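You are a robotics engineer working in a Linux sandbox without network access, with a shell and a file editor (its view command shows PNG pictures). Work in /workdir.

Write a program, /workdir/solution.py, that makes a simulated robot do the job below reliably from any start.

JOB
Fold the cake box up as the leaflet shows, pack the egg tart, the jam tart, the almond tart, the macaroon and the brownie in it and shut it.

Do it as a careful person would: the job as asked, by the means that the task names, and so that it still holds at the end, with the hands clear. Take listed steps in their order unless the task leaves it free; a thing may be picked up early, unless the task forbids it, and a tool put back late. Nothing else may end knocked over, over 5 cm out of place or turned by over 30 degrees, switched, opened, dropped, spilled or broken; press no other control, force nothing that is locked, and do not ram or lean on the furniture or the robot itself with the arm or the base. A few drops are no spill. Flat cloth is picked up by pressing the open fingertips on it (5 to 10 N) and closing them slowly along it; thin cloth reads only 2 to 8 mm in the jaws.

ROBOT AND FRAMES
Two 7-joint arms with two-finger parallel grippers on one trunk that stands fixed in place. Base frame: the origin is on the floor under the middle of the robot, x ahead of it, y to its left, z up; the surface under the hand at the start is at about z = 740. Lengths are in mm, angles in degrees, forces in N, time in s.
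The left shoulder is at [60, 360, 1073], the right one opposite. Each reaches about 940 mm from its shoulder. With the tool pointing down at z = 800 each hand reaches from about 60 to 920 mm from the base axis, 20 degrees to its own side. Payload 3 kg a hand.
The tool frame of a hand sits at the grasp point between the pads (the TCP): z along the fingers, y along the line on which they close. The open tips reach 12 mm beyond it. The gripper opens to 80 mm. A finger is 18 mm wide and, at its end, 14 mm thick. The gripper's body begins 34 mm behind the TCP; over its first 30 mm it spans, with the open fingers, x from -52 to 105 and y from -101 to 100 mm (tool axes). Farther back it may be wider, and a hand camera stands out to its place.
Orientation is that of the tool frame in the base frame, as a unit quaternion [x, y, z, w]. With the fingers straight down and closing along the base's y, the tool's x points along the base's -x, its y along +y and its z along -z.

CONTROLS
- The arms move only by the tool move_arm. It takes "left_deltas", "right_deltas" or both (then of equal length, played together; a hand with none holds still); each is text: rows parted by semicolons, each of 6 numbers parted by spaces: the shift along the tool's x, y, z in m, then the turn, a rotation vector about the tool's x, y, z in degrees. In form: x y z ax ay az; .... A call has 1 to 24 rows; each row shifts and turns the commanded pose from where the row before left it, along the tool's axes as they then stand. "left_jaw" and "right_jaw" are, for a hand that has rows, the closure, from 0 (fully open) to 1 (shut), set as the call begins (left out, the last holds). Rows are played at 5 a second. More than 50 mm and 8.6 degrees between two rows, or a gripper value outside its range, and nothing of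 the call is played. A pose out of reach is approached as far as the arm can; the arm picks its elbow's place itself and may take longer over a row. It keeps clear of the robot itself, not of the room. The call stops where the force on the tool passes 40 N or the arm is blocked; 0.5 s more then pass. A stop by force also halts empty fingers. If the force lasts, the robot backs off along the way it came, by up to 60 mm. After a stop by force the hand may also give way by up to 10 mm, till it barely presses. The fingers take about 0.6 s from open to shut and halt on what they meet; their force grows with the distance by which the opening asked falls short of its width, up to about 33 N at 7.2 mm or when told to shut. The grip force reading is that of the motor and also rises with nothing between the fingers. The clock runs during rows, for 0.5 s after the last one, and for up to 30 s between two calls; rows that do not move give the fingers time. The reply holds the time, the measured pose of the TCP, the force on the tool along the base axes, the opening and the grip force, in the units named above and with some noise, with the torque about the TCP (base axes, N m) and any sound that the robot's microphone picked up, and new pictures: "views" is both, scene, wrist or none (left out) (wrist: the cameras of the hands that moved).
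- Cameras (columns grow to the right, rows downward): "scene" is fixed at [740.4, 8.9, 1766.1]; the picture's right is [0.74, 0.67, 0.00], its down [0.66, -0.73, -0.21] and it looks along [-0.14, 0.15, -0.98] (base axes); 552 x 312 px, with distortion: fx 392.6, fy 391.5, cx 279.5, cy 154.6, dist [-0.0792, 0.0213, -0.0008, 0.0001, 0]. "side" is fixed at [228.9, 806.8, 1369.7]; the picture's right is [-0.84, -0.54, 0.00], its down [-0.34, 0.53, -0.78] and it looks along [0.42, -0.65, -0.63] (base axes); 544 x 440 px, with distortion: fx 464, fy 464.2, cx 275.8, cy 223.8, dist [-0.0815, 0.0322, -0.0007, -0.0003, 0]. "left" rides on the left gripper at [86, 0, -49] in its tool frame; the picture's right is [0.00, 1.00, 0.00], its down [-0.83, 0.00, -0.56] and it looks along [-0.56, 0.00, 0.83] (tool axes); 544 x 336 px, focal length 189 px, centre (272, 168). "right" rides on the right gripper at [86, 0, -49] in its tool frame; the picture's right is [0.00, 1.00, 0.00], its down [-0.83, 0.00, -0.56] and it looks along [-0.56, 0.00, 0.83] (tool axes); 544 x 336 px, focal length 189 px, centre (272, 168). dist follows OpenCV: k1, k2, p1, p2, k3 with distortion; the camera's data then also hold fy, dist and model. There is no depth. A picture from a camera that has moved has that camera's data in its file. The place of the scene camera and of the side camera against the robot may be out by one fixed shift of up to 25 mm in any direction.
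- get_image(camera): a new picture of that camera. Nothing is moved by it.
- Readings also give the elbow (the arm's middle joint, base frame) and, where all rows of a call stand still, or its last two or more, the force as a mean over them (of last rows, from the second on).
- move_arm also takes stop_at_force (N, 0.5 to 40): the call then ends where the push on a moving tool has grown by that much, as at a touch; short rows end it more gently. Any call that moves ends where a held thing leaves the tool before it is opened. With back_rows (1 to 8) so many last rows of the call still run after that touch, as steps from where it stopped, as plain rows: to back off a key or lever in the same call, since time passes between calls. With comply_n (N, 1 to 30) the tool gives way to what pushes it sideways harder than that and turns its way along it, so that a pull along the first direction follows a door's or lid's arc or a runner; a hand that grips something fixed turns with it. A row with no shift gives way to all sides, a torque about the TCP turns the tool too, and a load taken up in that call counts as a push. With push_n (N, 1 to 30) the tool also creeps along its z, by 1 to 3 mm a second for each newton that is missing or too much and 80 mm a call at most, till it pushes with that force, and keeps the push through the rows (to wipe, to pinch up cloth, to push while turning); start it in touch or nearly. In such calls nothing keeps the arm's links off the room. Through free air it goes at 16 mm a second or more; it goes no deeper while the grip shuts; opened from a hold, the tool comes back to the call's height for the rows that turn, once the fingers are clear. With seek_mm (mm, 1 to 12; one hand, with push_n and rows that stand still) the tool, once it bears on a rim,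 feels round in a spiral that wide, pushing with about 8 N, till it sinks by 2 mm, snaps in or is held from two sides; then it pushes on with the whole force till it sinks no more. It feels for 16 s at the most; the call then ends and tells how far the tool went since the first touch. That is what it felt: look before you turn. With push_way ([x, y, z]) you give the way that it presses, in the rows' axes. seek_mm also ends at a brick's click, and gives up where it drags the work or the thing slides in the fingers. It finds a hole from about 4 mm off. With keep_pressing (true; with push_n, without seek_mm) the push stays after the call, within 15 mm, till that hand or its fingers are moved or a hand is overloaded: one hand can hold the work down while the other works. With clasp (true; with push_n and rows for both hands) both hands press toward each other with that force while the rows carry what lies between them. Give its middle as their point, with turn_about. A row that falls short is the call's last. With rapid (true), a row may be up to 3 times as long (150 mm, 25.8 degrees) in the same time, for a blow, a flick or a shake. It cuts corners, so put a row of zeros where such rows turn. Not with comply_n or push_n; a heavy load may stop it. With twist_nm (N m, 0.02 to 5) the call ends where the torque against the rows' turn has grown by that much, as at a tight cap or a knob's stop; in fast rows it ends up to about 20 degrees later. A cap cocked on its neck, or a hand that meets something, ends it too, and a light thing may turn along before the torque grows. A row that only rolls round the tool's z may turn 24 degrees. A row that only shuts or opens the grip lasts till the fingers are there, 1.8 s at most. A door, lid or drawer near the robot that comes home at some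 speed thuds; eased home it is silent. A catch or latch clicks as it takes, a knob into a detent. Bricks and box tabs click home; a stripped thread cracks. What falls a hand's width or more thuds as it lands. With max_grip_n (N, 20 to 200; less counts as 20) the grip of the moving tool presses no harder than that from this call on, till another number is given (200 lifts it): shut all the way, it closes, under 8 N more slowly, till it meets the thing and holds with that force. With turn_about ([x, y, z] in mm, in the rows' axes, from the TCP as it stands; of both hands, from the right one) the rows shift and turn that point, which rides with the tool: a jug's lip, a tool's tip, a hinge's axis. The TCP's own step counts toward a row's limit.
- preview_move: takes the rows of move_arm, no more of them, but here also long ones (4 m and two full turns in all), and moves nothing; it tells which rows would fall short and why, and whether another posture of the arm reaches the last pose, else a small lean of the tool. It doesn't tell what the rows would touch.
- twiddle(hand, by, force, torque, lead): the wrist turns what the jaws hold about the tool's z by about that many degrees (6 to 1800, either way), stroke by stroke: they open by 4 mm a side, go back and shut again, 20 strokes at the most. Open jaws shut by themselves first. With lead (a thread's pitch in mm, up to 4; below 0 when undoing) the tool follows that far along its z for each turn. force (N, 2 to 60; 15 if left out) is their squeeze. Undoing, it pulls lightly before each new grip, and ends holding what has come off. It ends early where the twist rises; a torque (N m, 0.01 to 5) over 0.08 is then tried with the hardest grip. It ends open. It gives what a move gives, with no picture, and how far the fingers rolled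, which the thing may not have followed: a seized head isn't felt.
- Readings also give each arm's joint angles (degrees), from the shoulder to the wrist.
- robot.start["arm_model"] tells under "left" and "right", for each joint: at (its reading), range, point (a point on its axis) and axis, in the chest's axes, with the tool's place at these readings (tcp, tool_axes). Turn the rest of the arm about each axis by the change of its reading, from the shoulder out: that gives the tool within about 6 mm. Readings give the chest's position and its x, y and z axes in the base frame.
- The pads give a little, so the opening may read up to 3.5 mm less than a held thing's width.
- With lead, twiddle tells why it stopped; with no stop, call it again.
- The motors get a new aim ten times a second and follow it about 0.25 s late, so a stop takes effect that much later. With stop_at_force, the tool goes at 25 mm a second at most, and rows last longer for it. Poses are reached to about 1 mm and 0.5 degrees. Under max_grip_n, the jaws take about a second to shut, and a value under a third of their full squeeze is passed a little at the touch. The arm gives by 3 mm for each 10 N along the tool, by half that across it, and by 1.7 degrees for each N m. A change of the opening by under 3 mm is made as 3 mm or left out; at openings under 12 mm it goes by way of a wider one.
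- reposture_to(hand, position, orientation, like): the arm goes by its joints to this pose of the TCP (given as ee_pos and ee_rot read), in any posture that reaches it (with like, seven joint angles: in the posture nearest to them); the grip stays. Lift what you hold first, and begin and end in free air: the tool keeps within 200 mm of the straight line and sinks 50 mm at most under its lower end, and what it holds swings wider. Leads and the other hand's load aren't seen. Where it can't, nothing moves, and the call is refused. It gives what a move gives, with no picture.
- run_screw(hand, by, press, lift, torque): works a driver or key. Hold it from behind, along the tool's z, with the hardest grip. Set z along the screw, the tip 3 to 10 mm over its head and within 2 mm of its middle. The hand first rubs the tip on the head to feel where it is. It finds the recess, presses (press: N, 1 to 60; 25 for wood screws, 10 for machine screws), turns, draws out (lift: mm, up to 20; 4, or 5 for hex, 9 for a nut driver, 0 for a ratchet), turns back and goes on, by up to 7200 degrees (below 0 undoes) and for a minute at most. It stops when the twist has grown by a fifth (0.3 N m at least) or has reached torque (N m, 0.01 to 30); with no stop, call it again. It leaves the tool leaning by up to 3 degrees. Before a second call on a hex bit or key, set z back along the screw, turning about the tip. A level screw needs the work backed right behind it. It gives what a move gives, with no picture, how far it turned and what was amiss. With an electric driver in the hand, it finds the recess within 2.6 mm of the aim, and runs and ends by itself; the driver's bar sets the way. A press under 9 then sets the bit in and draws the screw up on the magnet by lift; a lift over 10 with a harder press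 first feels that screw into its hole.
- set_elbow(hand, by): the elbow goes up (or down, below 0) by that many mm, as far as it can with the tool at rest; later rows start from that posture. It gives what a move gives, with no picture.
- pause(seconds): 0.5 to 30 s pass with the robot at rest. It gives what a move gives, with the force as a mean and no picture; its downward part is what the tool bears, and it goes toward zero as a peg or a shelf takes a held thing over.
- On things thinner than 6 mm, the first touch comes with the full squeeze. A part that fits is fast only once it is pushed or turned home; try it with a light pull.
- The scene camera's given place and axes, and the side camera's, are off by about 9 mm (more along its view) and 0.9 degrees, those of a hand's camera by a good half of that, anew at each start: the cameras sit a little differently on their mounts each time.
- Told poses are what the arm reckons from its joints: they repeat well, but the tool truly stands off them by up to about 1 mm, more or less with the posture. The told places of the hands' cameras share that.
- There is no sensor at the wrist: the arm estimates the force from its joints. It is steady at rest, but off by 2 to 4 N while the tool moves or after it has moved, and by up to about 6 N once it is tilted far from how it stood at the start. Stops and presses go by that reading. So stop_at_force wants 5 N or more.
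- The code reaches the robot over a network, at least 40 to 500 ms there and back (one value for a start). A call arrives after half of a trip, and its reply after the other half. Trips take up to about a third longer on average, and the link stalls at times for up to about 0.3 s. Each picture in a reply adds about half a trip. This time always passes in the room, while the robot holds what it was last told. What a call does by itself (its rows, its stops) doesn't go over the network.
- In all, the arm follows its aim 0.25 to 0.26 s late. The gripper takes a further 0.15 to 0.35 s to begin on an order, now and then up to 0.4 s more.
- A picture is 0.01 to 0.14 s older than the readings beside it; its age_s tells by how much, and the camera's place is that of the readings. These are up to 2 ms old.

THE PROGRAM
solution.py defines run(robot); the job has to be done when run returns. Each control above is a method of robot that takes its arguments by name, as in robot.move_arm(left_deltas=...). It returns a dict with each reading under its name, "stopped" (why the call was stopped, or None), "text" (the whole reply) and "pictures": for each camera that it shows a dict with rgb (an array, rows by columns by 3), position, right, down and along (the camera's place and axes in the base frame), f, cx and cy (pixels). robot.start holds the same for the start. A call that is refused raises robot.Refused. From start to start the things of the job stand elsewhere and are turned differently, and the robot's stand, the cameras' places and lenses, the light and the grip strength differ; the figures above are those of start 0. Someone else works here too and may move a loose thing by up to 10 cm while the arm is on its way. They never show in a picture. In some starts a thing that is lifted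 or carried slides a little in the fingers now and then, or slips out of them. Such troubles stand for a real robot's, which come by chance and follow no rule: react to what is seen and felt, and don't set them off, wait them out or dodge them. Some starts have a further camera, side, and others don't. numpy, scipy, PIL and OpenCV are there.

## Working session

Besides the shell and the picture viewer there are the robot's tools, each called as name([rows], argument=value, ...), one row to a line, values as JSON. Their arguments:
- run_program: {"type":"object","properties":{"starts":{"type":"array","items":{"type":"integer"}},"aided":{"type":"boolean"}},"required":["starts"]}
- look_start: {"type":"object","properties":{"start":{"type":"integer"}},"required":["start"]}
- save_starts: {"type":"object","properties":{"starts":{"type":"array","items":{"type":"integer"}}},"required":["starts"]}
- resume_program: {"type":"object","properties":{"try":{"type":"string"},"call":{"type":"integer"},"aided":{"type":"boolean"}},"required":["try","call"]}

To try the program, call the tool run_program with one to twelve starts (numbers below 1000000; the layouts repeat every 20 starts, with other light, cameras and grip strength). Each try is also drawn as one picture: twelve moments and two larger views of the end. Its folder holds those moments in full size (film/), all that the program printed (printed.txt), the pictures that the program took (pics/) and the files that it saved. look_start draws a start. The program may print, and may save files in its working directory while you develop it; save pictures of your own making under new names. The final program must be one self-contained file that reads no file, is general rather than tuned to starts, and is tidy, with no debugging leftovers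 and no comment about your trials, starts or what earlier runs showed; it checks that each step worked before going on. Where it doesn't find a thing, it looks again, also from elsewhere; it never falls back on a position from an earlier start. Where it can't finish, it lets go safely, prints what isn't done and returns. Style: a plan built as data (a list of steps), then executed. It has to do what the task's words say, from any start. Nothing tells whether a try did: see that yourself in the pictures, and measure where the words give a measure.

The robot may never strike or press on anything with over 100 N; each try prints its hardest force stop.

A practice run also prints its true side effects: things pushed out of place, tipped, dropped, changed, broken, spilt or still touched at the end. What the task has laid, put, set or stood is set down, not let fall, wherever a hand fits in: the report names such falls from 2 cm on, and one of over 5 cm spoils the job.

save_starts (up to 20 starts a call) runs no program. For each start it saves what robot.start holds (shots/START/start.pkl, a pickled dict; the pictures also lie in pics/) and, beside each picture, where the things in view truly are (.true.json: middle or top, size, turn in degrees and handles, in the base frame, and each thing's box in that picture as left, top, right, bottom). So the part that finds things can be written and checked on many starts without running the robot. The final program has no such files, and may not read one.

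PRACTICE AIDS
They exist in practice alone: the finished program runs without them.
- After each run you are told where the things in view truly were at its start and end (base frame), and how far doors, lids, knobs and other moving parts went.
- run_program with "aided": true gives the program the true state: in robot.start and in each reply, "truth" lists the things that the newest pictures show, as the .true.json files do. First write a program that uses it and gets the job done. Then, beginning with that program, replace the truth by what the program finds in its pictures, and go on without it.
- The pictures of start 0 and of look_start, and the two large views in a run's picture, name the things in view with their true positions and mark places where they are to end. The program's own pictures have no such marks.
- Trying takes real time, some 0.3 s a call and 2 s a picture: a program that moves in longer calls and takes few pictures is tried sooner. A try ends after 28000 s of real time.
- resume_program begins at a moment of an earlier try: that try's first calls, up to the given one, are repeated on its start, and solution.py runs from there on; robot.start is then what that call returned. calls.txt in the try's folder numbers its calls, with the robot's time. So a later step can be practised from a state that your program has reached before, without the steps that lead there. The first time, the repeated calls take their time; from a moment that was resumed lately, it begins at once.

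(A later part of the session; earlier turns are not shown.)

```bash
cd /workdir && sed -n 360,700p src/f_job.py
```

```text
    def set_side_upright(self, name):
        """The right hand holds the opposite wall, the left one pushes this one over."""
        side = -1 if "left" in name else 1

        def bend(top):
            self.park("left")
            self.pinch("right", -side, -58, lean=25)
            self.heave("right", -7)
            start = self.box[name] - 14
            self.travel("left", shifted(at_side(side, start), 35 * Z), opening=0)
            self.go("left", at_side(side, start), step=12)
            self.go("left", *(at_side(side, angle) for angle in (*np.arange(start, top, 6), top, top)))
            self.go("left", *(at_side(side, angle) for angle in np.linspace(top, 78, 9)[1:]),
                    *(shifted(at_side(side, 78), z * Z) for z in (12, 35, 65)))
            self.unpinch("right")
            self.park("right")
            self.look_for(0, "left", {name: (50, 110)})
        self.settle(name, bend)

    # ------------------------------------------------------------ the ears and the front

    def fold_ear(self, name):
        """One hand holds the side wall, the other sweeps the ear round."""
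        side, end = -1 if "left" in name else 1, -1 if "front" in name else 1
        worker, holder = ("right", "left") if end < 0 else ("left", "right")

        def bend(top):
            self.park(worker)
            self.pinch(holder, side, 70 if end < 0 else -58)
            self.heave(holder, -3)
            start = self.box[name] - 35
            self.travel(worker, shifted(at_ear(side, end, start, gap=8), 30 * Z), opening=0)
            self.go(worker, at_ear(side, end, start, gap=8), step=15)
            self.go(worker, *(at_ear(side, end, angle) for angle in (*np.arange(start, top, 10), top, top)))
            self.go(worker, *(at_ear(side, end, angle) for angle in np.linspace(top, 100, 6)[1:]),
                    *(shifted(at_ear(side, end, 100), z * Z) for z in (10, 25, 50, 75)))
            if worker == "right":
                self.park("right")
            self.unpinch(holder)
            self.park("right")
            self.look_for(0, "left", {name: (0, 120)})
        self.settle(name, bend)

    def raise_front(self):
        """Raise the front wall and roll its top and the inner wall over, without locking them."""
        if self.box["front wall"] > 78:
            return
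        self.park("right")
        self.pinch("left", -1, 35)
        x, start = -62, max(self.box["front wall"] - 30, 20)
        entry = under_panel(-1, FRONT_HINGE + x * X, start, 80, 45)
        if self.box["front wall"] < 30:
            entry = tips_at(vec(x, -180, 19), entry.R)
            self.heave("left", 55)
        self.travel("right", drawn_back(entry, 50), opening=0)
        self.go("right", entry, step=8)
        self.heave("left", -6)
        self.go("right", *(under_panel(-1, FRONT_HINGE + x * X, angle, 80, min(37 + 0.4 * angle, 50))
                           for angle in np.arange(start, 89, 4)))
        top = vec(x, -89, 50)
        for first, last in ((90, 185), (185, 205), (205, 225)):
            self.go("right", *(under_panel(-1, top + 0.2 * (angle - 90) * X, angle, 36,
                                           np.interp(angle, (90, 220), (50, 35)))
                               for angle in np.arange(first, last + 1, 5)))
            if self.arms.push("right") > 15:
                break
        self.go("right", *(under_panel(-1, top + 22 * X, angle, 40, 45)
                           for angle in np.linspace(last - 15, 100, 8)))
        self.go("right", shifted(self.at("right"), vec(0, -70, 30)), step=15)
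        self.park("right", 235 + self.box["y"] - self.place(PACK_GAP)[1])
        self.slide("left", *self.place(PACK_GAP))
        self.unpinch("left")
        view = self.look_at_front()
        if agreement({**self.box, **dict.fromkeys(FRONT, 0.0)}, [view], card(FRONT, True)) > 0.6:
            self.box.update(dict.fromkeys(FRONT, 0.0))
            raise Trouble("the front wall is not up")

    def look_at_front(self):
        """The front's white panels are hard to tell apart, but the slots show if it is locked."""
        self.box.update(zip(FRONT, SPRUNG))
        view = self.look_for(0, "left", {}, unsure=FRONT + EARS[:2])
        if not slots_open(self.box, view):
            self.box.update(zip(FRONT + EARS[:2], (*LOCKED, 90, 90)))
        return view

    def lock_front(self):
        """Press the inner wall down and squeeze it against the front wall: the tabs click in."""
        wall, elevation = SPRUNG[0], sum(SPRUNG)
        self.park("right")
        # Held upright, the side wall stops the front wall before it can lever the ears inward.
        self.pinch("left", -1, 62, lean=30)
        self.heave("left", -6)
        y, z = on_inner_wall(wall, elevation)
        self.travel("right", astride_front(y - 8, z + 40, 54), opening=54)
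        self.go("right", astride_front(y - 8, z + 6, 54), step=15)
        self.go("right", *(astride_front(*on_inner_wall(*stage), 54)
                           for stage in np.linspace((wall, elevation), (87, 190), 6)), step=5)
        for dip in (22, 35, 47, 58, 68, 78):
            y, z = -84.8 + 39.5 * cos(dip - 2), 49.5 - 39.5 * sin(dip - 2)
            self.go("right", astride_front(y, z, y + 93.5), opening=y + 93.5, step=3)
        self.go("right", *[astride_front(-83, 12, 8)] * 3, opening=0)
        for _ in range(4):
            # The tabs scrape over the base: rocking the hand eases them along.
            if self.arms.opening("right") > 12.5:
                self.go("right", astride_front(-94, 15, 0), step=2)
                self.go("right", astride_front(-88.3, 10, 0), step=2)
        for depth in (6, 9, 12):
            # The palm presses on the wall's top while the jaws move the tabs over their slots.
            home = self.pressed("right", astride_front(-88.3, 7, 0), depth)
            self.go("right", self.at("right"), self.at("right"), opening=16)
            self.go("right", home, step=3)
            self.go("right", home, home, home, home, opening=0)
            if self.arms.clicks >= 2:
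                break
        self.go("right", home, home, opening=30)
        self.go("right", astride_front(-88.3, 12, 0), astride_front(-88.3, 70, 0), step=15)
        self.park("right")
        self.unpinch("left")
        self.look_at_front()
        if self.box["front wall"] < 78 or self.arms.clicks < 2:
            raise Trouble("the tabs are not in their slots")

    # ------------------------------------------------------------ the back wall and the lid

    def hold_tray(self):
        if "right" not in self.pinching:
            self.park("left")
            self.pinch("right", -1, -25, lean=30)
            self.heave("right", -5)

    def get_under_lid(self, x, y):
        """Lift the tray by a side wall and set it down with the lid on the left fingers."""
        self.hold_tray()
        entry = tips_at(vec(x, y, 9), attitude(-Y, Y, 50))
        self.travel("left", drawn_back(entry, 55), opening=0)
        self.heave("right", 44)
        self.go("left", entry, step=9)
        self.heave("right", -6)

    def raise_back(self):
        if self.box["back wall"] > 20:
            return
        self.get_under_lid(-50, 341)
        self.go("left", *lid_sweep(-50, [
            (2, 4, 195, 50), (18, 33, 192, 55), (28, 66, 188, 62), (28, 92, 175, 70),
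            (32, 97, 110, 70), (42, 102, 60, 68), (56, 108, 32, 62), (72, 118, 14, 55),
            (84, 120, 0, 50), (91, 100, -6, 50), (70, 100, 10, 60), (45, 90, 60, 70),
            (35, 75, 170, 70), (20, 35, 235, 60)]))
        self.go("left", shifted(self.at("left"), 110 * Z))
        self.box.update({"back wall": 36.0, "lid": 22.0})
        self.look(210, back_wall=(0, 60), lid=(0, 48))
        if self.box["back wall"] < 15:
            raise Trouble("the back wall is not up")

    def hook_lid_flap(self, name, top):
        """Hook a wing or the flap while the lid is in the air, then fold it with the lid pinned."""
        fold = FOLDS[name]
        wall, elevation = self.box["back wall"], self.box["back wall"] + self.box["lid"]

        def on_lid(wall, elevation, out):
            wide = fold._replace(stand=fold.stand - 3 - out)
            foot = wide.hinge + wide.stand * wide.inward + 2 * HALF_CARD * Z
            pose = swung(fork(wide, -22, 80), foot, X, 0.8 * max(elevation - 8, 0) * abs(fold.inward[1]))
            return shifted(pose, inside_lid(foot, wall, elevation) - foot)
        foot = fold.hinge + (fold.stand - 3) * fold.inward
        low = np.degrees(np.arcsin(33 / (foot - BACK_HINGE)[1]))
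        lying = inside_lid(foot, wall, elevation)[2] < 42
        first = (low + 12, low + 12) if lying else (wall + 9, elevation + 17)
        self.travel("left", shifted(on_lid(*first, 15), 50 * Z), opening=80)
        if lying:
            self.heave("right", 45)
        self.go("left", *(on_lid(*stage, 15) for stage in np.linspace(first, (low, low), 11)), step=17)
        self.go("left", on_lid(low, low, 0), step=5)
        if lying:
            self.heave("right", -5)
        self.lift_hooked("left", fold, top)

    def fold_lid_flap(self, name):
        def bend(top):
            self.hold_tray()
            if self.box[name] < 45:
                self.hook_lid_flap(name, top)
            else:
                self.bend_further(name, top)
            self.box.update({"back wall": 2.0, "lid": 4.0, name: SPRING_BACK * top})
            self.look_for(FOLDS[name].hinge[1] - 25, "left", {"back wall": (0, 24), "lid": (0, 24), name: (0, 120)})
        self.settle(name, bend)

    def prop_lid(self):
        """Leave the left fingers under the lid, so that the filled tray need not be lifted."""
        self.get_under_lid(-30, 296)
        self.unpinch("right")
        self.lid_propped = True
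        self.look(-40, "right", back_wall=(0, 12), lid=(0, 12))

    # ------------------------------------------------------------ the pastries

    def over(self, foot, camera, height):
        """The right hand above a pastry; it leans a little where the arm is stretched."""
        back = (SHOULDER["right"] - foot) * (1, 1, 0)
        lean = np.clip((np.linalg.norm(back) - 778) / 3.2, 0, 15)
        return Pose(foot + (22 + height) * Z, attitude(heading(camera), unit(back), lean))

    def in_tray(self, foot):
        return np.all(np.abs(self.in_box_frame(Pose(foot, np.eye(3))).p[:2]) < 80)

    def spot(self, name, view, around, span):
        """The pastry in this view, standing on the board, on the table or in the box."""
        pastry = find_pastries(self.box, view, [name], around, span).get(name)
        if pastry:
            fit(pastry, [view], outline(name), {"x": 8, "y": 8, "z": 6, "yaw": 5}, (3, 2, 2))
            level = (TABLE + 2 * HALF_CARD if self.in_tray(frame_of(pastry).p)
                     else BOARD if pastry["z"] > TABLE + 3 else TABLE)
            sight = frame_of(pastry).p + PASTRIES[name].height * Z - view.camera(pastry).p
            pastry.update(zip("xyz", frame_of(pastry).p + sight * (level - pastry["z"]) / sight[2]))
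            fit(pastry, [view], outline(name), {"x": 5, "y": 5, "yaw": 5}, (3, 2))
        return pastry

    def find_again(self, name):
        """Look for the pastry where it was last seen, then from further off."""
        last = self.pastries[name]
        for offset, camera, span in (((0, 0, 100), 200, 110), ((0, 0, 200), 250, 200),
                                     ((-70, 90, 220), 180, 240), ((-40, -90, 220), 180, 240)):
            self.travel("right", self.in_box_frame(self.over(last + vec(*offset[:2], 0), camera, offset[2])))
            view = self.arms.view("right")
            found = find_pastries(self.box, view, self.pastries, last, span, self.packed.values())
            self.pastries.update({each: frame_of(pastry).p for each, pastry in found.items()})
            pastry = name in found and self.spot(name, view, self.pastries[name], 9)
            if pastry:
                return pastry
        raise Trouble(f"the {name} is not to be seen")

    def grasp_heading(self, name, pastry):
        """The heading of the camera at which the fingers have the most room."""
        width, slot = PASTRIES[name].width, PASTRIES[name].slot[2] + self.box["yaw"]
        others = [foot for other, foot in {**self.pastries, **self.packed}.items() if other != name]

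        def merit(camera):
            fingers = frame_of(pastry).p + np.outer((1, -1), heading(camera + 90)) * (width / 2 + 13)
            room = min((np.linalg.norm(finger - foot) for finger in fingers for foot in others), default=99)
            return min(room, 52) - 0.03 * abs(camera - slot)
        if name == "brownie":
            return max((180 + wrap(pastry["yaw"], 90) + turns for turns in (0, 90)), key=merit)
        return max(np.arange(130, 310, 10), key=merit)

    def held(self, name):
        """The pastry's foot point against the TCP, if the camera shows it between the fingers."""
        view = self.arms.view("right")
        foot = view.tool.p - 22 * Z
        pastry = {**self.box, **dict(zip("xyz", foot)),
                  "yaw": np.degrees(np.arctan2(view.tool.R[1, 0], view.tool.R[0, 0]))}
        fit(pastry, [view], outline(name), {"x": 3, "y": 3, "z": 2}, (10, 6, 3, 2))
        if colour_match(pastry, view, name, frame_of(pastry).p[None])[0] > 0.25:
            return frame_of(pastry).p - view.tool.p
        raise Trouble(f"the {name} is not in the fingers")

    def pick(self, name):
        width, grip = PASTRIES[name].width, PASTRIES[name].grip
        pastry = self.find_again(name)
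        for _ in range(4):
            foot, camera = frame_of(pastry).p, self.grasp_heading(name, pastry)
            self.arms.move("right", [self.over(foot, camera, 65)], opening=width + 12)
            self.arms.move("right", [self.over(foot, camera, 42)])
            pastry = self.spot(name, self.arms.view("right"), foot, 45) or self.find_again(name)
            self.pastries[name] = frame_of(pastry).p
            if np.linalg.norm(self.pastries[name] - foot) < 6:
                break
        else:
            raise Trouble(f"the {name} does not stay in one place")
        foot = self.pastries[name]
        if name == "brownie":
            camera += wrap(pastry["yaw"] - camera, 90)
        self.arms.move("right", [self.over(foot, camera, height) for height in (30, 0)], step=10)
        self.arms.move("right", [self.over(foot, camera, 0)] * 4, opening=grip)
        self.arms.move("right", [self.over(foot, camera, height) for height in (3, 8, 16, 24)])
        self.held(name)

    def pack(self, name):
        width, _, grip, _, (x, y, camera) = PASTRIES[name]
        self.pick(name)
        carry = Pose(vec(x, y, 84), attitude(heading(camera)))
        here = self.at("right")
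        self.go("right", shifted(here, (84 - here.p[2]) * Z), step=10)
        self.go("right", carry, step=20, swivel=6)
        offset = frame_of(self.box).R.T @ self.held(name)
        offset[:2] -= np.clip(offset[:2], -2, 2)
        down = Pose(vec(x, y, 2 * HALF_CARD + 1) - np.clip(offset, (-8, -8, -30), (8, 8, -21)), carry.R)
        self.go("right", shifted(down, 35 * Z), down, step=9)
        self.go("right", down, down, opening=width + 3)
        self.pastries[name] = frame_of(self.box).p + frame_of(self.box).R @ vec(x, y, 2 * HALF_CARD)
        self.go("right", *(shifted(down, z * Z) for z in (8, 18, 30, 55, 90)))
        pastry = self.spot(name, self.arms.view("right"), self.pastries[name], 30)
        if not pastry or np.linalg.norm(frame_of(pastry).p - self.pastries[name]) > 7:
            raise Trouble(f"the {name} does not stand in its place")
        self.packed[name] = self.pastries.pop(name)

    # ------------------------------------------------------------ shutting

    def shut(self):
        """Swing the lid over, push its flap in behind the front wall and press it home."""
        x = -30
        pin = tips_at(vec(-20, -88.5, 51.5) + 9 * vec(0, cos(35), sin(35)), attitude(-Y, -Y, 35))
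        self.travel("right", shifted(pin, 8 * Z), opening=60)
        self.go("right", self.pressed("right", pin, 6), step=3)
        self.go("left", *lid_sweep(x, [(3, 5, 155, 50), (22, 35, 152, 55), (48, 68, 148, 62),
                                       (64, 89, 135, 70), (80, 108, 120, 68), (90, 128, 110, 57)]))
        self.go("right", shifted(pin, 5 * Z), step=4)
        R = attitude(-Y, -Y, 30)

        def corner_at(y, z):
            return tips_at(vec(20, y, z) + 9 * R[:, 0], R)
        self.go("right", corner_at(-170, 70), opening=0)
        self.go("left", *lid_sweep(x, [(90, 128, 110, 57), (90, 145, 110, 48), (90, 163, 110, 42)]))
        self.go("right", corner_at(-112, 78))
        self.go("right", corner_at(-100, 78), corner_at(-74.5, 68), step=4)
        self.go("left", *lid_sweep(x, [(90, 163, 110, 42), (90, 169, 110, 40)]), step=3)
        self.go("right", corner_at(-90, 66), step=4)
        self.go("right", corner_at(-170, 90))
        self.go("left", *lid_sweep(x, [(90, 169, 110, 40), (90, 181, 110, 40)]), step=3)
        self.go("left", *(shifted(self.at("left"), z * Z) for z in (3, 6, 12, 25, 50)))
        self.park("right")
        self.box.update({"back wall": 90.0, "lid": 88.0})
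        self.look(back_wall=(66, 96), lid=(54, 96))
        self.park("left")
        if self.box["back wall"] + self.box["lid"] < 174:
            raise Trouble("the lid is not shut")


def mount_errors(hand):
    return dict(zip(MOUNT[hand], (8, 8, 8, 1, 1, 1)))
```

```bash
cd /workdir && cat src/c_scene.py dev/hook.py dev/w5.py dev/w6.py; cat build lg
```

```text
# ---------------------------------------------------------------- the table's edge, the slots and the pastries

def table_edge(state, view):
    along = np.arange(-300.0, 301, 8)[:, None] * Y
    return rigid_edges(state, view, view.golden, along, np.tile(-X, (len(along), 1)))


def find_table_edge(state, views):
    """The base x of the table's near edge."""
    edge = {**state, "yaw": 0.0}
    ranges = {"x": np.arange(250, state["x"] - 60, 5.0), "yaw": (-4, -2, 0, 2, 4)}
    search_values(edge, views, table_edge, ranges, span=5)
    fit(edge, views, table_edge, {"x": 10, "yaw": 2})
    if agreement(edge, views, table_edge) < 0.6:
        raise Trouble("the table's edge is not to be seen")
    return edge["x"]


def slots_open(state, view):
    """Whether the view shows the base's two slots as dark bars, with no tabs in them."""
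    p, R = frame_of(state)
    grid = np.stack(np.meshgrid(np.arange(36, 61, 3.0), np.arange(-90, -69, 1.0), [3.0]), axis=-1)
    profiles = [lookup(view.pale, view.project(state, p + grid * (side, 1, 1) @ R.T)).mean(axis=(1, 2))
                for side in (-1, 1)]
    return any(profile[:10].min() < 0.7 * profile[-4:].mean() for profile in profiles)


# A tint is log(red / green) and log(red / blue); a pastry has one at its middle and one around it.
# The slot is its place in the box, with the heading of the hand's camera that leaves the fingers room.
Pastry = namedtuple("Pastry", "width height grip tints slot")
PASTRIES = {
    "egg tart": Pastry(55, 21, 49.5, ((0.27, 1.25), (0.3, 1.3)), (-43, 5, 160)),
    "jam tart": Pastry(55, 21, 49.5, ((1.2, 1.25), (1.15, 1.25)), (40, 14, 203)),
    "almond tart": Pastry(55, 21, 49.5, ((0.14, 0.45), (0.42, 1.15)), (-6, 53, 278)),
    "macaroon": Pastry(45, 18, 43, ((0.17, 0.62), (0.18, 0.65)), (-28, -49, 248)),
    "brownie": Pastry(42, 22, 39.5, ((0.27, 0.42), (0.27, 0.42)), (32, -44, 240)),
}
BOARD = TABLE + 10
CIRCLE = np.array([heading(angle) for angle in range(0, 360, 10)])


def outline(name):
    """The shape of a pastry whose foot is in the state: its rim, or the brownie's silhouette."""
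    width, height = PASTRIES[name][:2]

    def rim(state, view):
        return rigid_edges(state, view, view.golden, width / 2 * CIRCLE + height * Z, CIRCLE)

    def block(state, view):
        p, R = frame_of(state)
        outward = np.repeat(CIRCLE[::9], 9, axis=0)
        along = np.tile(np.linspace(-15, 15, 9), 4)[:, None] * np.cross(Z, outward)
        far_side = outward @ R.T @ (view.camera(state).p - p) < width / 2
        points = (width / 2 - 1) * outward + along + np.outer(np.where(far_side, height - 1, 1), Z)
        return rigid_edges(state, view, view.dark, points, outward)
    return block if name == "brownie" else rim


def ring(state, view, image, centres, radius):
    return lookup(image, view.project(state, centres[:, None] + radius * CIRCLE[::2]))


def colour_match(state, view, name, feet):
    """How well the colours above each foot point suit the pastry, from 0 to 1.

    Glare can make one tart look like another, so the other tarts' colours count by half.
    """
    width, height = PASTRIES[name][:2]
    logs, tops = np.log(view.rgb + 10), feet + height * Z
    rings = [ring(state, view, logs[..., :1] - logs[..., 1:], tops, share * width)
             for share in (0.15, 0.35)]

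    def suits(tints):
        misses = [(seen - tint) / (0.12 + 0.25 * tint[0], 0.2 + 0.2 * tint[1])
                  for seen, tint in zip(rings, tints)]
        return np.sqrt(np.exp(-0.5 * np.sum(np.square(misses), axis=-1)).mean(axis=-1).prod(axis=0))
    match = np.max([suits(each.tints) * (1 if other == name else 0.5)
                    for other, each in PASTRIES.items() if each.width == width], axis=0)
    if name == "brownie":
        darkness = np.median(ring(state, view, view.dark, tops, 0.25 * width), axis=1)
        match *= np.clip(np.log(darkness / np.median(view.dark)) / 0.3 - 0.4, 0, 1)
    return match


def likeness(state, view, name, feet):
    """The colour match, weighed by how well a thing of that size stands out all round."""
    width, height = PASTRIES[name][:2]
    image, inner, outer, level = ((view.dark, 0.4, 0.9, height / 2) if name == "brownie"
                                  else (view.golden, 0.45, 0.6, height))
    inside, outside = (ring(state, view, image, feet + level * Z, share * width)
                       for share in (inner, outer))
    contrast = np.clip(np.percentile(np.log(inside / outside), 25, axis=1) / 0.2, 0, 1)
    return contrast * colour_match(state, view, name, feet)


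def candidates(state, view, name, around, span):
    """The likeliest places of the pastry within span of the point around, as scores and states."""
    grid = np.arange(-span, span + 1, 3.0)
    feet = around + np.stack(np.meshgrid(grid, grid, [0.0]), axis=-1).reshape(-1, 3)
    feet = feet[view.shows(state, feet + 20 * Z)]
    merit, shape, found = likeness(state, view, name, feet), outline(name), []
    while len(found) < 4 and np.max(merit, initial=0) > 0.2:
        foot = feet[merit.argmax()]
        pastry = {**state, "x": foot[0], "y": foot[1], "z": foot[2], "yaw": 0.0}
        if name == "brownie":
            near = np.arange(-9, 10, 4.5)
            search_values(pastry, [view], shape, {"x": foot[0] + near, "y": foot[1] + near,
                                                  "yaw": np.arange(0, 90, 11.25)}, span=4)
        fit(pastry, [view], shape, {"x": 8, "y": 8, "z": 1, "yaw": 10}, (6, 4, 3, 2))
        suits = likeness(state, view, name, frame_of(pastry).p[None])[0]
        found.append((suits * agreement(pastry, [view], shape) ** 2, pastry))
        merit[np.linalg.norm(feet - foot, axis=1) < 25] = 0
    return found


def find_pastries(state, view, names, around, span, taken=()):
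    """Those of the named pastries that the view shows, as states; no two share a place."""
    options = [[(0.17, None), *candidates(state, view, name, around, span)] for name in names]
    for choice in sorted(product(*options), key=lambda each: -np.prod([score for score, _ in each])):
        found = {name: pastry for name, (_, pastry) in zip(names, choice) if pastry}
        feet = [vec(pastry["x"], pastry["y"], pastry["z"]) for pastry in found.values()]
        if all(np.linalg.norm(a - b) > 46 for a, b in (*combinations(feet, 2), *product(feet, taken))):
            return found


# ================= dev hook =================
import sys, pickle, time, base64
np.set_printoptions(precision=1, suppress=True, linewidth=220)
SH={'left side':'LS','right side':'RS','left front ear':'LF','right front ear':'RF','left back ear':'LB','right back ear':'RB','front wall':'FW','wall top':'WT','inner wall':'IW','back wall':'BW','lid':'LID','left lid wing':'LW','right lid wing':'RW','lid flap':'FL'}
LOG=open('log.txt','w')
def log(*a): print(*a,file=LOG,flush=True)
def where():
    f=sys._getframe(1); out=[]
    while f:
        n=f.f_code.co_name
        if f.f_globals is globals() and n not in('move','go','call','where','run','carry_out','view','lf','settle'): out.append(f'{n}:{f.f_lineno}')
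        f=f.f_back
    return '<'.join(out[:3])
class Spy:
    def __init__(s,robot,n=0):
        s.r=robot; s.start=robot.start; s.Refused=robot.Refused; s.n=n; s.job=None; s.T={}; s.seen={}; s.clock=0; s.last=robot.start
    def __getattr__(s,name):
        def call(**k):
            try: r=getattr(s.r,name)(**k)
            except s.Refused as e:
                log('REFUSED',name,where(),str(e)[:200]); raise
            s.n+=1; s.clock=r.get('clock',s.clock); s.last=r
            if 'truth' in r and r.get('pictures'):
                s.seen={t['name']:t for t in r['truth']}; s.T.update(s.seen)
            if name in('move_arm','set_elbow','reposture_to'):
              for h in('left','right'):
                if h+'_deltas' not in k and k.get('hand')!=h: continue
                p,R=frame_of(s.job.box); q=R.T@(np.array(r[h+'_ee_pos'])-p)
                notes=[l[:160] for l in r['text'].split('\n') if not l.startswith(('clock','left_','right_','chest','left joints allow','right joints allow','stops so far','stopped in'))]
                log(f"  {s.n} t{s.clock:.0f} {h[0]} {where()} n{k.get(h+'_deltas','').count(';')+1} p{q} F{R.T@np.array(r[h+'_contact_force'])} o{r[h+'_opening']:.0f}/{r[h+'_grasp_force']:.0f} q{np.round(r[h+'_joint angles']).astype(int)}",'STOP '+str(r['stopped'])[:80] if r['stopped'] else '',*notes)
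              if WATCH and any(w in where() for w in WATCH) and name=='move_arm':
                for c in WATCHCAM: s.snap('',c)
            elif name=='get_image' and 'snap' not in where(): log(f"  {s.n} t{s.clock:.0f} pic {k['camera']} {where()}")
            return r
        return call
    def truth(s):
        b=s.seen.get('cake box',{})
        return f"{b.get('centre')} {b.get('yaw')} tilt{b.get('tilt')} "+' '.join(f"{SH[n[9:]]}={s.seen[n]['now']:.0f}" for n in sorted(s.seen) if n[9:] in SH and abs(s.seen[n]['now'])>0.5)
    def snap(s,tag,*cams):
        for c in cams or('scene',):
            try: s.get_image(camera=c)
            except s.Refused: continue
            log('SNAP',tag,c,s.truth())
def est(b): return f"[{b['x']:.1f}, {b['y']:.1f}] {b['yaw']:.1f} "+' '.join(f'{SH[h]}={b[h]:.0f}' for h in sorted(HINGES) if abs(b[h])>0.5)
_lf=Job.look_for
def lf(s,*a,**k):
    t=time.process_time()
    try:
        v=_lf(s,*a,**k); log('LOOK est',est(s.box),f'agree {agreement(s.box,[v],card(PANELS),100):.2f} cpu {time.process_time()-t:.1f}'); return v
    finally:
        if s.arms.robot.seen: log('     tru',s.arms.robot.truth())
Job.look_for=lf
_spot=Job.spot
def sp(s,name,*a):
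    r=_spot(s,name,*a); t=s.arms.robot.seen.get(name,{})
    log('SPOT',name,r and np.array([r[k] for k in('x','y','z','yaw')]),'tru',t.get('centre'),t.get('yaw'),t.get('tilt')); return r
Job.spot=sp
_held=Job.held
def hd(s,name):
    r=None
    try: r=_held(s,name); return r
    finally:
        t=s.arms.robot.seen.get(name,{})
        log('HELD',name,r,'tru',t and np.array(t['centre'])-s.arms.measured('right').p,t.get('tilt'))
Job.held=hd
def dump(job): return {**{k:v for k,v in vars(job).items() if k!='arms'},'aim':{h:tuple(p) for h,p in job.arms.aim.items()},'reply':{k:v for k,v in job.arms.reply.items() if k.startswith(('left_','right_'))}}
WATCH=(); WATCHCAM=("right",); STATE=None; FIRST=0; LAST=99; CALL=0
def run(robot):
    spy=Spy(robot,CALL); states={}
    if STATE: d=pickle.loads(base64.b64decode(STATE)); spy.start=d.pop('reply')
    job=spy.job=Job(spy)
    if STATE:
        job.arms.aim={h:Pose(*p) for h,p in d.pop('aim').items()}; vars(job).update(d)
    for number,step in enumerate(PLAN):
        if number<FIRST: continue
        states[number]=(spy.n,pickle.dumps(dump(job))); pickle.dump(states,open('states.pkl','wb'))
        if number>LAST: break
        log(f'STEP {number} call {spy.n} t{spy.clock:.0f} {step.what}')
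        if not carry_out(job,step):
            print('FAILED at step',number,'call',spy.n); return
        if number==0: log('edge',job.edge,'pastries',job.pastries,'est',est(job.box),np.array([job.box[k] for k in MOUNT['left']+MOUNT['right']]))
    if EXPERIMENT: EXPERIMENT(job,spy)
    print('done, calls',spy.n)
EXPERIMENT=None
_lock=Job.lock_front
def _l(s):
    s.packed={}; s.box.update(zip(FRONT,SPRUNG)); s.box.update(x=594.5,y=111); _lock(s)
PLAN[11]=Step('lock',_l,())
_lock=Job.lock_front
def _l(s):
    s.packed={}; s.box.update(zip(FRONT,SPRUNG)); s.box.update(x=594.5,y=111); _lock(s)
PLAN[11]=Step('lock',_l,())
LAST=13
def _exp(s,spy):
    s.travel('left',Pose(vec(-45,230,260),attitude(-X))); spy.snap('rest','left')
    for h in (25,45,70,100,45,0):
        s.heave('right',h); spy.snap(f'lift{h}','left'); log(spy.seen.get('cake box lid',{}).get('centre'))
    g=s.at('right')
    s.unpinch('right'); s.pinch('right',-1,-25,lean=12); g=s.at('right')
    for a in (8,14,20,0):
        s.go('right',swung(g,vec(0,-93,0),X,a),step=5,swivel=3); spy.snap(f'pitch{a}','left'); log(spy.seen.get('cake box lid',{}).get('centre'))
EXPERIMENT=_exp
#!/usr/bin/env python3
"""build [final] | [last=N] [from=runs/DIR:STEP] [exp=name]"""
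import sys,glob,pickle,base64
src=''.join(open(f).read() for f in sorted(glob.glob('/workdir/src/[a-g]_*.py')))
o=dict(a.split('=') for a in sys.argv[1:] if '=' in a)
if 'final' not in sys.argv:
    src+=open('/workdir/dev/hook.py').read()
    if 'last' in o: src+=f"LAST={o['last']}\n"
    if 'from' in o:
        d,s=o['from'].split(':'); n,st=pickle.load(open(f'/workdir/runs/{d}/states.pkl','rb'))[int(s)]
        src+=f"STATE={base64.b64encode(st)!r}; FIRST={s}; CALL={n}\n"; print('resume',d,'call',n)
    if 'exp' in o: src+=open(f"/workdir/dev/{o['exp']}.py").read()
compile(src,'solution.py','exec'); open('/workdir/solution.py','w').write(src)
#!/bin/bash
# lg DIR [fromstep] : compact log
awk -v s="STEP ${2:-0} " 'index($0,s)==1{p=1} p||s=="STEP 0 "' /workdir/runs/$1/log.txt | sed 's/ q\[[^]]*\]//; s/travel:[0-9]*<//; s/  */ /g; s/\[ /[/g; s/SNAP  *[a-z]* //; s/ tilt0//' | cut -c1-${3:-150}
```

```bash
cd /workdir && ls runs | tail -3; ./lg 057_start10 12 140 | awk '/STEP 13/{p=1} p' | head -70; ls runs/057_start10/pics | tail -30
```

```text
055_start10
056_start10
057_start10
STEP 13 call 286 t633 fold the lid flap
 287 t636 l hook_lid_flap:1183<bend:1196 n3 p[19.1 257.9 206.7] F[-0.1 0.5 -0.4] o79/0 
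 288 t639 l hook_lid_flap:1186<bend:1196<fold_lid_flap:1201 n13 p[18.3 318.5 37.8] F[1.9 -0.8 -0.6] o79/0 
 289 t641 l hook_lid_flap:1187<bend:1196<fold_lid_flap:1201 n3 p[17.9 303.3 34.6] F[0.6 -1.5 -0.3] o79/0 
 290 t642 l lift_hooked:902<hook_lid_flap:1190<bend:1196 n4 p[17.7 303.1 23.9] F[0.4 -0.9 0.3] o80/0 
 291 t645 l lift_hooked:904<hook_lid_flap:1190<bend:1196 n10 p[18.3 300.7 15. ] F[-4.8 -4.1 20.6] o79/0 
 292 t647 l drive_over:892<lift_hooked:905<hook_lid_flap:1190 n1 p[18.3 299.2 15.6] F[0.6 -0.1 15.8] o76/0 
 293 t648 l drive_over:892<lift_hooked:905<hook_lid_flap:1190 n1 p[18.2 298.4 17.7] F[-2. -1.1 14.8] o76/0 
 294 t649 l drive_over:892<lift_hooked:905<hook_lid_flap:1190 n1 p[18.4 296.5 18.6] F[-2.7 -0. 14. ] o73/0 
 295 t650 l drive_over:892<lift_hooked:905<hook_lid_flap:1190 n1 p[18.3 295.4 21.2] F[-0.2 1.2 12.8] o73/0 
 296 t652 l drive_over:892<lift_hooked:905<hook_lid_flap:1190 n1 p[18.2 292.8 22.2] F[-0.3 1.4 14.3] o69/0 
 297 t653 l drive_over:892<lift_hooked:905<hook_lid_flap:1190 n1 p[18.4 291.7 24.8] F[-0.2 1.1 14.2] o69/0 
 298 t654 l drive_over:892<lift_hooked:905<hook_lid_flap:1190 n1 p[18.2 289.5 24.9] F[-0.8 1.9 15.7] o65/0 
 299 t656 l drive_over:892<lift_hooked:905<hook_lid_flap:1190 n1 p[18.2 287. 26.4] F[-0.4 2.6 16. ] o62/0 
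 300 t658 l drive_over:892<lift_hooked:905<hook_lid_flap:1190 n1 p[18.4 284.7 27. ] F[-0.7 0.4 16.5] o58/0 
 301 t659 l drive_over:892<lift_hooked:905<hook_lid_flap:1190 n1 p[18.6 281.9 27.2] F[0.5 1.7 16.5] o54/0 
 302 t661 l drive_over:892<lift_hooked:905<hook_lid_flap:1190 n1 p[18.6 280.4 28. ] F[-0.6 4.2 17.6] o52/0 
 303 t662 l drive_over:892<lift_hooked:905<hook_lid_flap:1190 n1 p[18.4 277.8 27.3] F[0.8 2.3 16.9] o47/0 
 304 t664 l drive_over:892<lift_hooked:905<hook_lid_flap:1190 n1 p[18.6 276. 27. ] F[0.2 2. 15.6] o43/0 
 305 t665 l drive_over:892<lift_hooked:905<hook_lid_flap:1190 n1 p[18.6 276. 27. ] F[0.2 1.8 15.7] o43/0 
 306 t666 l drive_over:894<lift_hooked:905<hook_lid_flap:1190 n2 p[18.6 276.2 27.6] F[-1. 0.3 9.9] o44/0 
 307 t668 l drive_over:897<lift_hooked:905<hook_lid_flap:1190 n1 p[18.6 280.2 28.7] F[-0.5 1.3 8.3] o52/0 
 308 t670 l drive_over:897<lift_hooked:905<hook_lid_flap:1190 n1 p[18.8 286.8 27.5] F[-0.4 -1.2 9. ] o62/0 
 309 t671 l drive_over:897<lift_hooked:905<hook_lid_flap:1190 n1 p[18.7 292.4 23.7] F[-0. -0.6 8.8] o68/0 
 310 t673 l drive_over:897<lift_hooked:905<hook_lid_flap:1190 n1 p[18.6 296.8 19.1] F[1.9 -1.3 7.3] o74/1 
 311 t675 l drive_over:898<lift_hooked:905<hook_lid_flap:1190 n6 p[17.4 297.3 95.4] F[0.7 -0.5 -0.3] o74/0 
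 312 t676 l picture:776<look_for:790 n4 p[-46.7 287.5 163.9] F[1.3 -0.8 0. ] o74/0 
 313 t676 pic left picture:777<look_for:790<bend:1200
LOOK est [597.3, 111.4] 1.2 FW=86 IW=98 LB=93 LF=90 LS=91 RB=89 RF=91 RS=90 WT=82 agree 0.89 cpu 0.3
 tru [597.0, 111.0, 742.0] 1.0 FW=90 IW=98 LB=91 LF=90 LS=90 RF=90 WT=81
 314 t679 l hook_lid_flap:1183<bend:1196 n3 p[21. 304.7 134.8] F[0.8 -0.5 -1. ] o80/0 
 315 t682 r heave:741<hook_lid_flap:1185<bend:1196 n9 p[-88.3 -26. 87.6] F[0.6 2. -0.1] o3/44 
 316 t685 l hook_lid_flap:1186<bend:1196<fold_lid_flap:1201 n13 p[20.7 318.4 38.3] F[-0.1 -0.2 -0.3] o80/0 
 317 t686 l hook_lid_flap:1187<bend:1196<fold_lid_flap:1201 n3 p[21.5 308.8 37.3] F[3.9 9.4 -2.4] o80/0 
 318 t689 r heave:741<hook_lid_flap:1189<bend:1196 n9 p[-87.3 -30.2 42. ] F[-2.9 -12.1 10.4] o3/44 
 319 t691 l lift_hooked:902<hook_lid_flap:1190<bend:1196 n4 p[21.7 308. 26.8] F[3.6 9.6 0.8] o80/0 
 320 t693 l lift_hooked:904<hook_lid_flap:1190<bend:1196 n10 p[21.1 307.2 13.8] F[1.6 11.1 12.6] o80/0 
 321 t695 l drive_over:892<lift_hooked:905<hook_lid_flap:1190 n1 p[21.4 306. 16.2] F[1.9 13.1 13.4] o79/13 
 322 t696 l drive_over:892<lift_hooked:905<hook_lid_flap:1190 n1 p[21.2 304.6 18.8] F[2.9 13. 11.4] o78/8 
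 323 t698 l drive_over:892<lift_hooked:905<hook_lid_flap:1190 n1 p[21. 304.5 20.2] F[2. 16. 13.5] o75/9 
 324 t699 l drive_over:892<lift_hooked:905<hook_lid_flap:1190 n1 p[21. 303.4 22.6] F[-3. 17.3 24.3] o79/22 
 325 t700 l drive_over:892<lift_hooked:905<hook_lid_flap:1190 n1 p[21.2 303.7 24.8] F[2.8 21.5 13.6] o72/10 
 326 t701 l drive_over:892<lift_hooked:905<hook_lid_flap:1190 n1 p[21. 301.7 26.9] F[3.6 20.6 15. ] o71/3 
 327 t703 l drive_over:892<lift_hooked:905<hook_lid_flap:1190 n1 p[21.3 300.7 28.1] F[3.2 23.8 19.4] o69/13 
 328 t704 l drive_over:892<lift_hooked:905<hook_lid_flap:1190 n1 p[21.2 298.3 30.5] F[1.4 24.1 22.8] o66/14 
 329 t706 l drive_over:892<lift_hooked:905<hook_lid_flap:1190 n1 p[20.1 289.3 28.3] F[-0.5 10.5 15.7] o58/0 
 330 t707 l drive_over:892<lift_hooked:905<hook_lid_flap:1190 n1 p[20.1 286.9 28.4] F[-0.6 12. 13.8] o54/0 
 331 t709 l drive_over:892<lift_hooked:905<hook_lid_flap:1190 n1 p[20. 284.4 28.1] F[-0.2 12.8 13.5] o50/0 
 332 t710 l drive_over:892<lift_hooked:905<hook_lid_flap:1190 n1 p[20.2 282. 27.8] F[-0.2 9.5 14.7] o46/0 
 333 t712 l drive_over:892<lift_hooked:905<hook_lid_flap:1190 n1 p[20.1 280.5 27.7] F[1. 11. 14.5] o43/0 
 334 t713 l drive_over:892<lift_hooked:905<hook_lid_flap:1190 n1 p[20.1 280.5 27.7] F[1.1 11.1 14.5] o43/0 
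 335 t714 l drive_over:894<lift_hooked:905<hook_lid_flap:1190 n2 p[20.2 279.3 28.8] F[-0.1 8.9 6.8] o44/0 
 336 t716 l drive_over:897<lift_hooked:905<hook_lid_flap:1190 n1 p[20.5 282.1 29.5] F[0.1 3.8 6.3] o51/0 
 337 t717 l drive_over:897<lift_hooked:905<hook_lid_flap:1190 n1 p[20.8 288.5 28.1] F[1.2 4. 5.7] o61/0 
 338 t718 l drive_over:897<lift_hooked:905<hook_lid_flap:1190 n1 p[20.9 294.9 24.9] F[-1.1 3.5 5. ] o69/0 
 339 t720 l drive_over:897<lift_hooked:905<hook_lid_flap:1190 n1 p[20.8 297.4 19.8] F[1.4 1.7 4.7] o73/0 
 340 t722 l drive_over:898<lift_hooked:905<hook_lid_flap:1190 n6 p[19.7 296.7 97.7] F[-0.1 0. -0.7] o73/0 
 341 t724 l picture:776<look_for:790 n4 p[-44.6 286.5 166.2] F[1.2 -1.4 -0.8] o73/0 
 342 t724 pic left picture:777<look_for:790<bend:1200
LOOK est [597.5, 110.2] 1.0 FW=86 IW=98 LB=92 LF=90 LS=91 FL=59 RB=89 RF=91 RS=90 WT=82 agree 0.88 cpu 0.3
 tru [597.0, 110.0, 742.0] 1.0 FW=90 IW=98 LB=90 LF=90 LS=90 FL=59 RF=90 WT=81
 343 t726 l bend_further:912<bend:1198 n5 p[19.9 308.1 72. ] F[-0.2 -0.3 -0.6] o80/0 
 344 t728 l bend_further:913<bend:1198<fold_lid_flap:1201 n4 p[19.6 308.3 25.1] F[0.8 -0.7 -0.3] o80/0 
 345 t730 l bend_further:914<bend:1198<fold_lid_flap:1201 n6 p[18.3 304.6 17.4] F[-3.5 5.1 19.9] o79/0 
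 346 t732 l drive_over:892<bend_further:915<bend:1198 n1 p[18.6 302. 17.5] F[-4.3 6.6 15.7] o74/0 
 347 t733 l drive_over:892<bend_further:915<bend:1198 n1 p[18.3 301.3 19.4] F[-4.7 5.9 16.5] o74/0 
 348 t734 l drive_over:892<bend_further:915<bend:1198 n1 p[18.6 298.7 20.3] F[-2.9 6.1 14.7] o70/0 
 349 t735 l drive_over:892<bend_further:915<bend:1198 n1 p[18.5 297.6 22.2] F[-3.9 7.4 15.7] o70/0 
 350 t737 l drive_over:892<bend_further:915<bend:1198 n1 p[18.7 294.8 24. ] F[-2.4 7.5 14.4] o66/0 
 351 t738 l drive_over:892<bend_further:915<bend:1198 n1 p[18.5 293.3 26.1] F[-2.3 10.6 16. ] o66/0 
334_left.json
334_left.png
362_left.json
362_left.png
393_left.json
393_left.png
419_left.json
419_left.png
422_left.json
422_left.png
424_left.json
424_left.png
426_left.json
426_left.png
428_left.json
428_left.png
430_left.json
430_left.png
432_left.json
432_left.png
434_left.json
434_left.png
441_left.json
441_left.png
443_left.json
443_left.png
445_left.json
445_left.png
447_left.json
447_left.png
```

```bash
cd /workdir && grep -n "flap" dev/lib.py | head -30
```

```text
194:    """lean and opening with the outer finger on a flap at th"""
```

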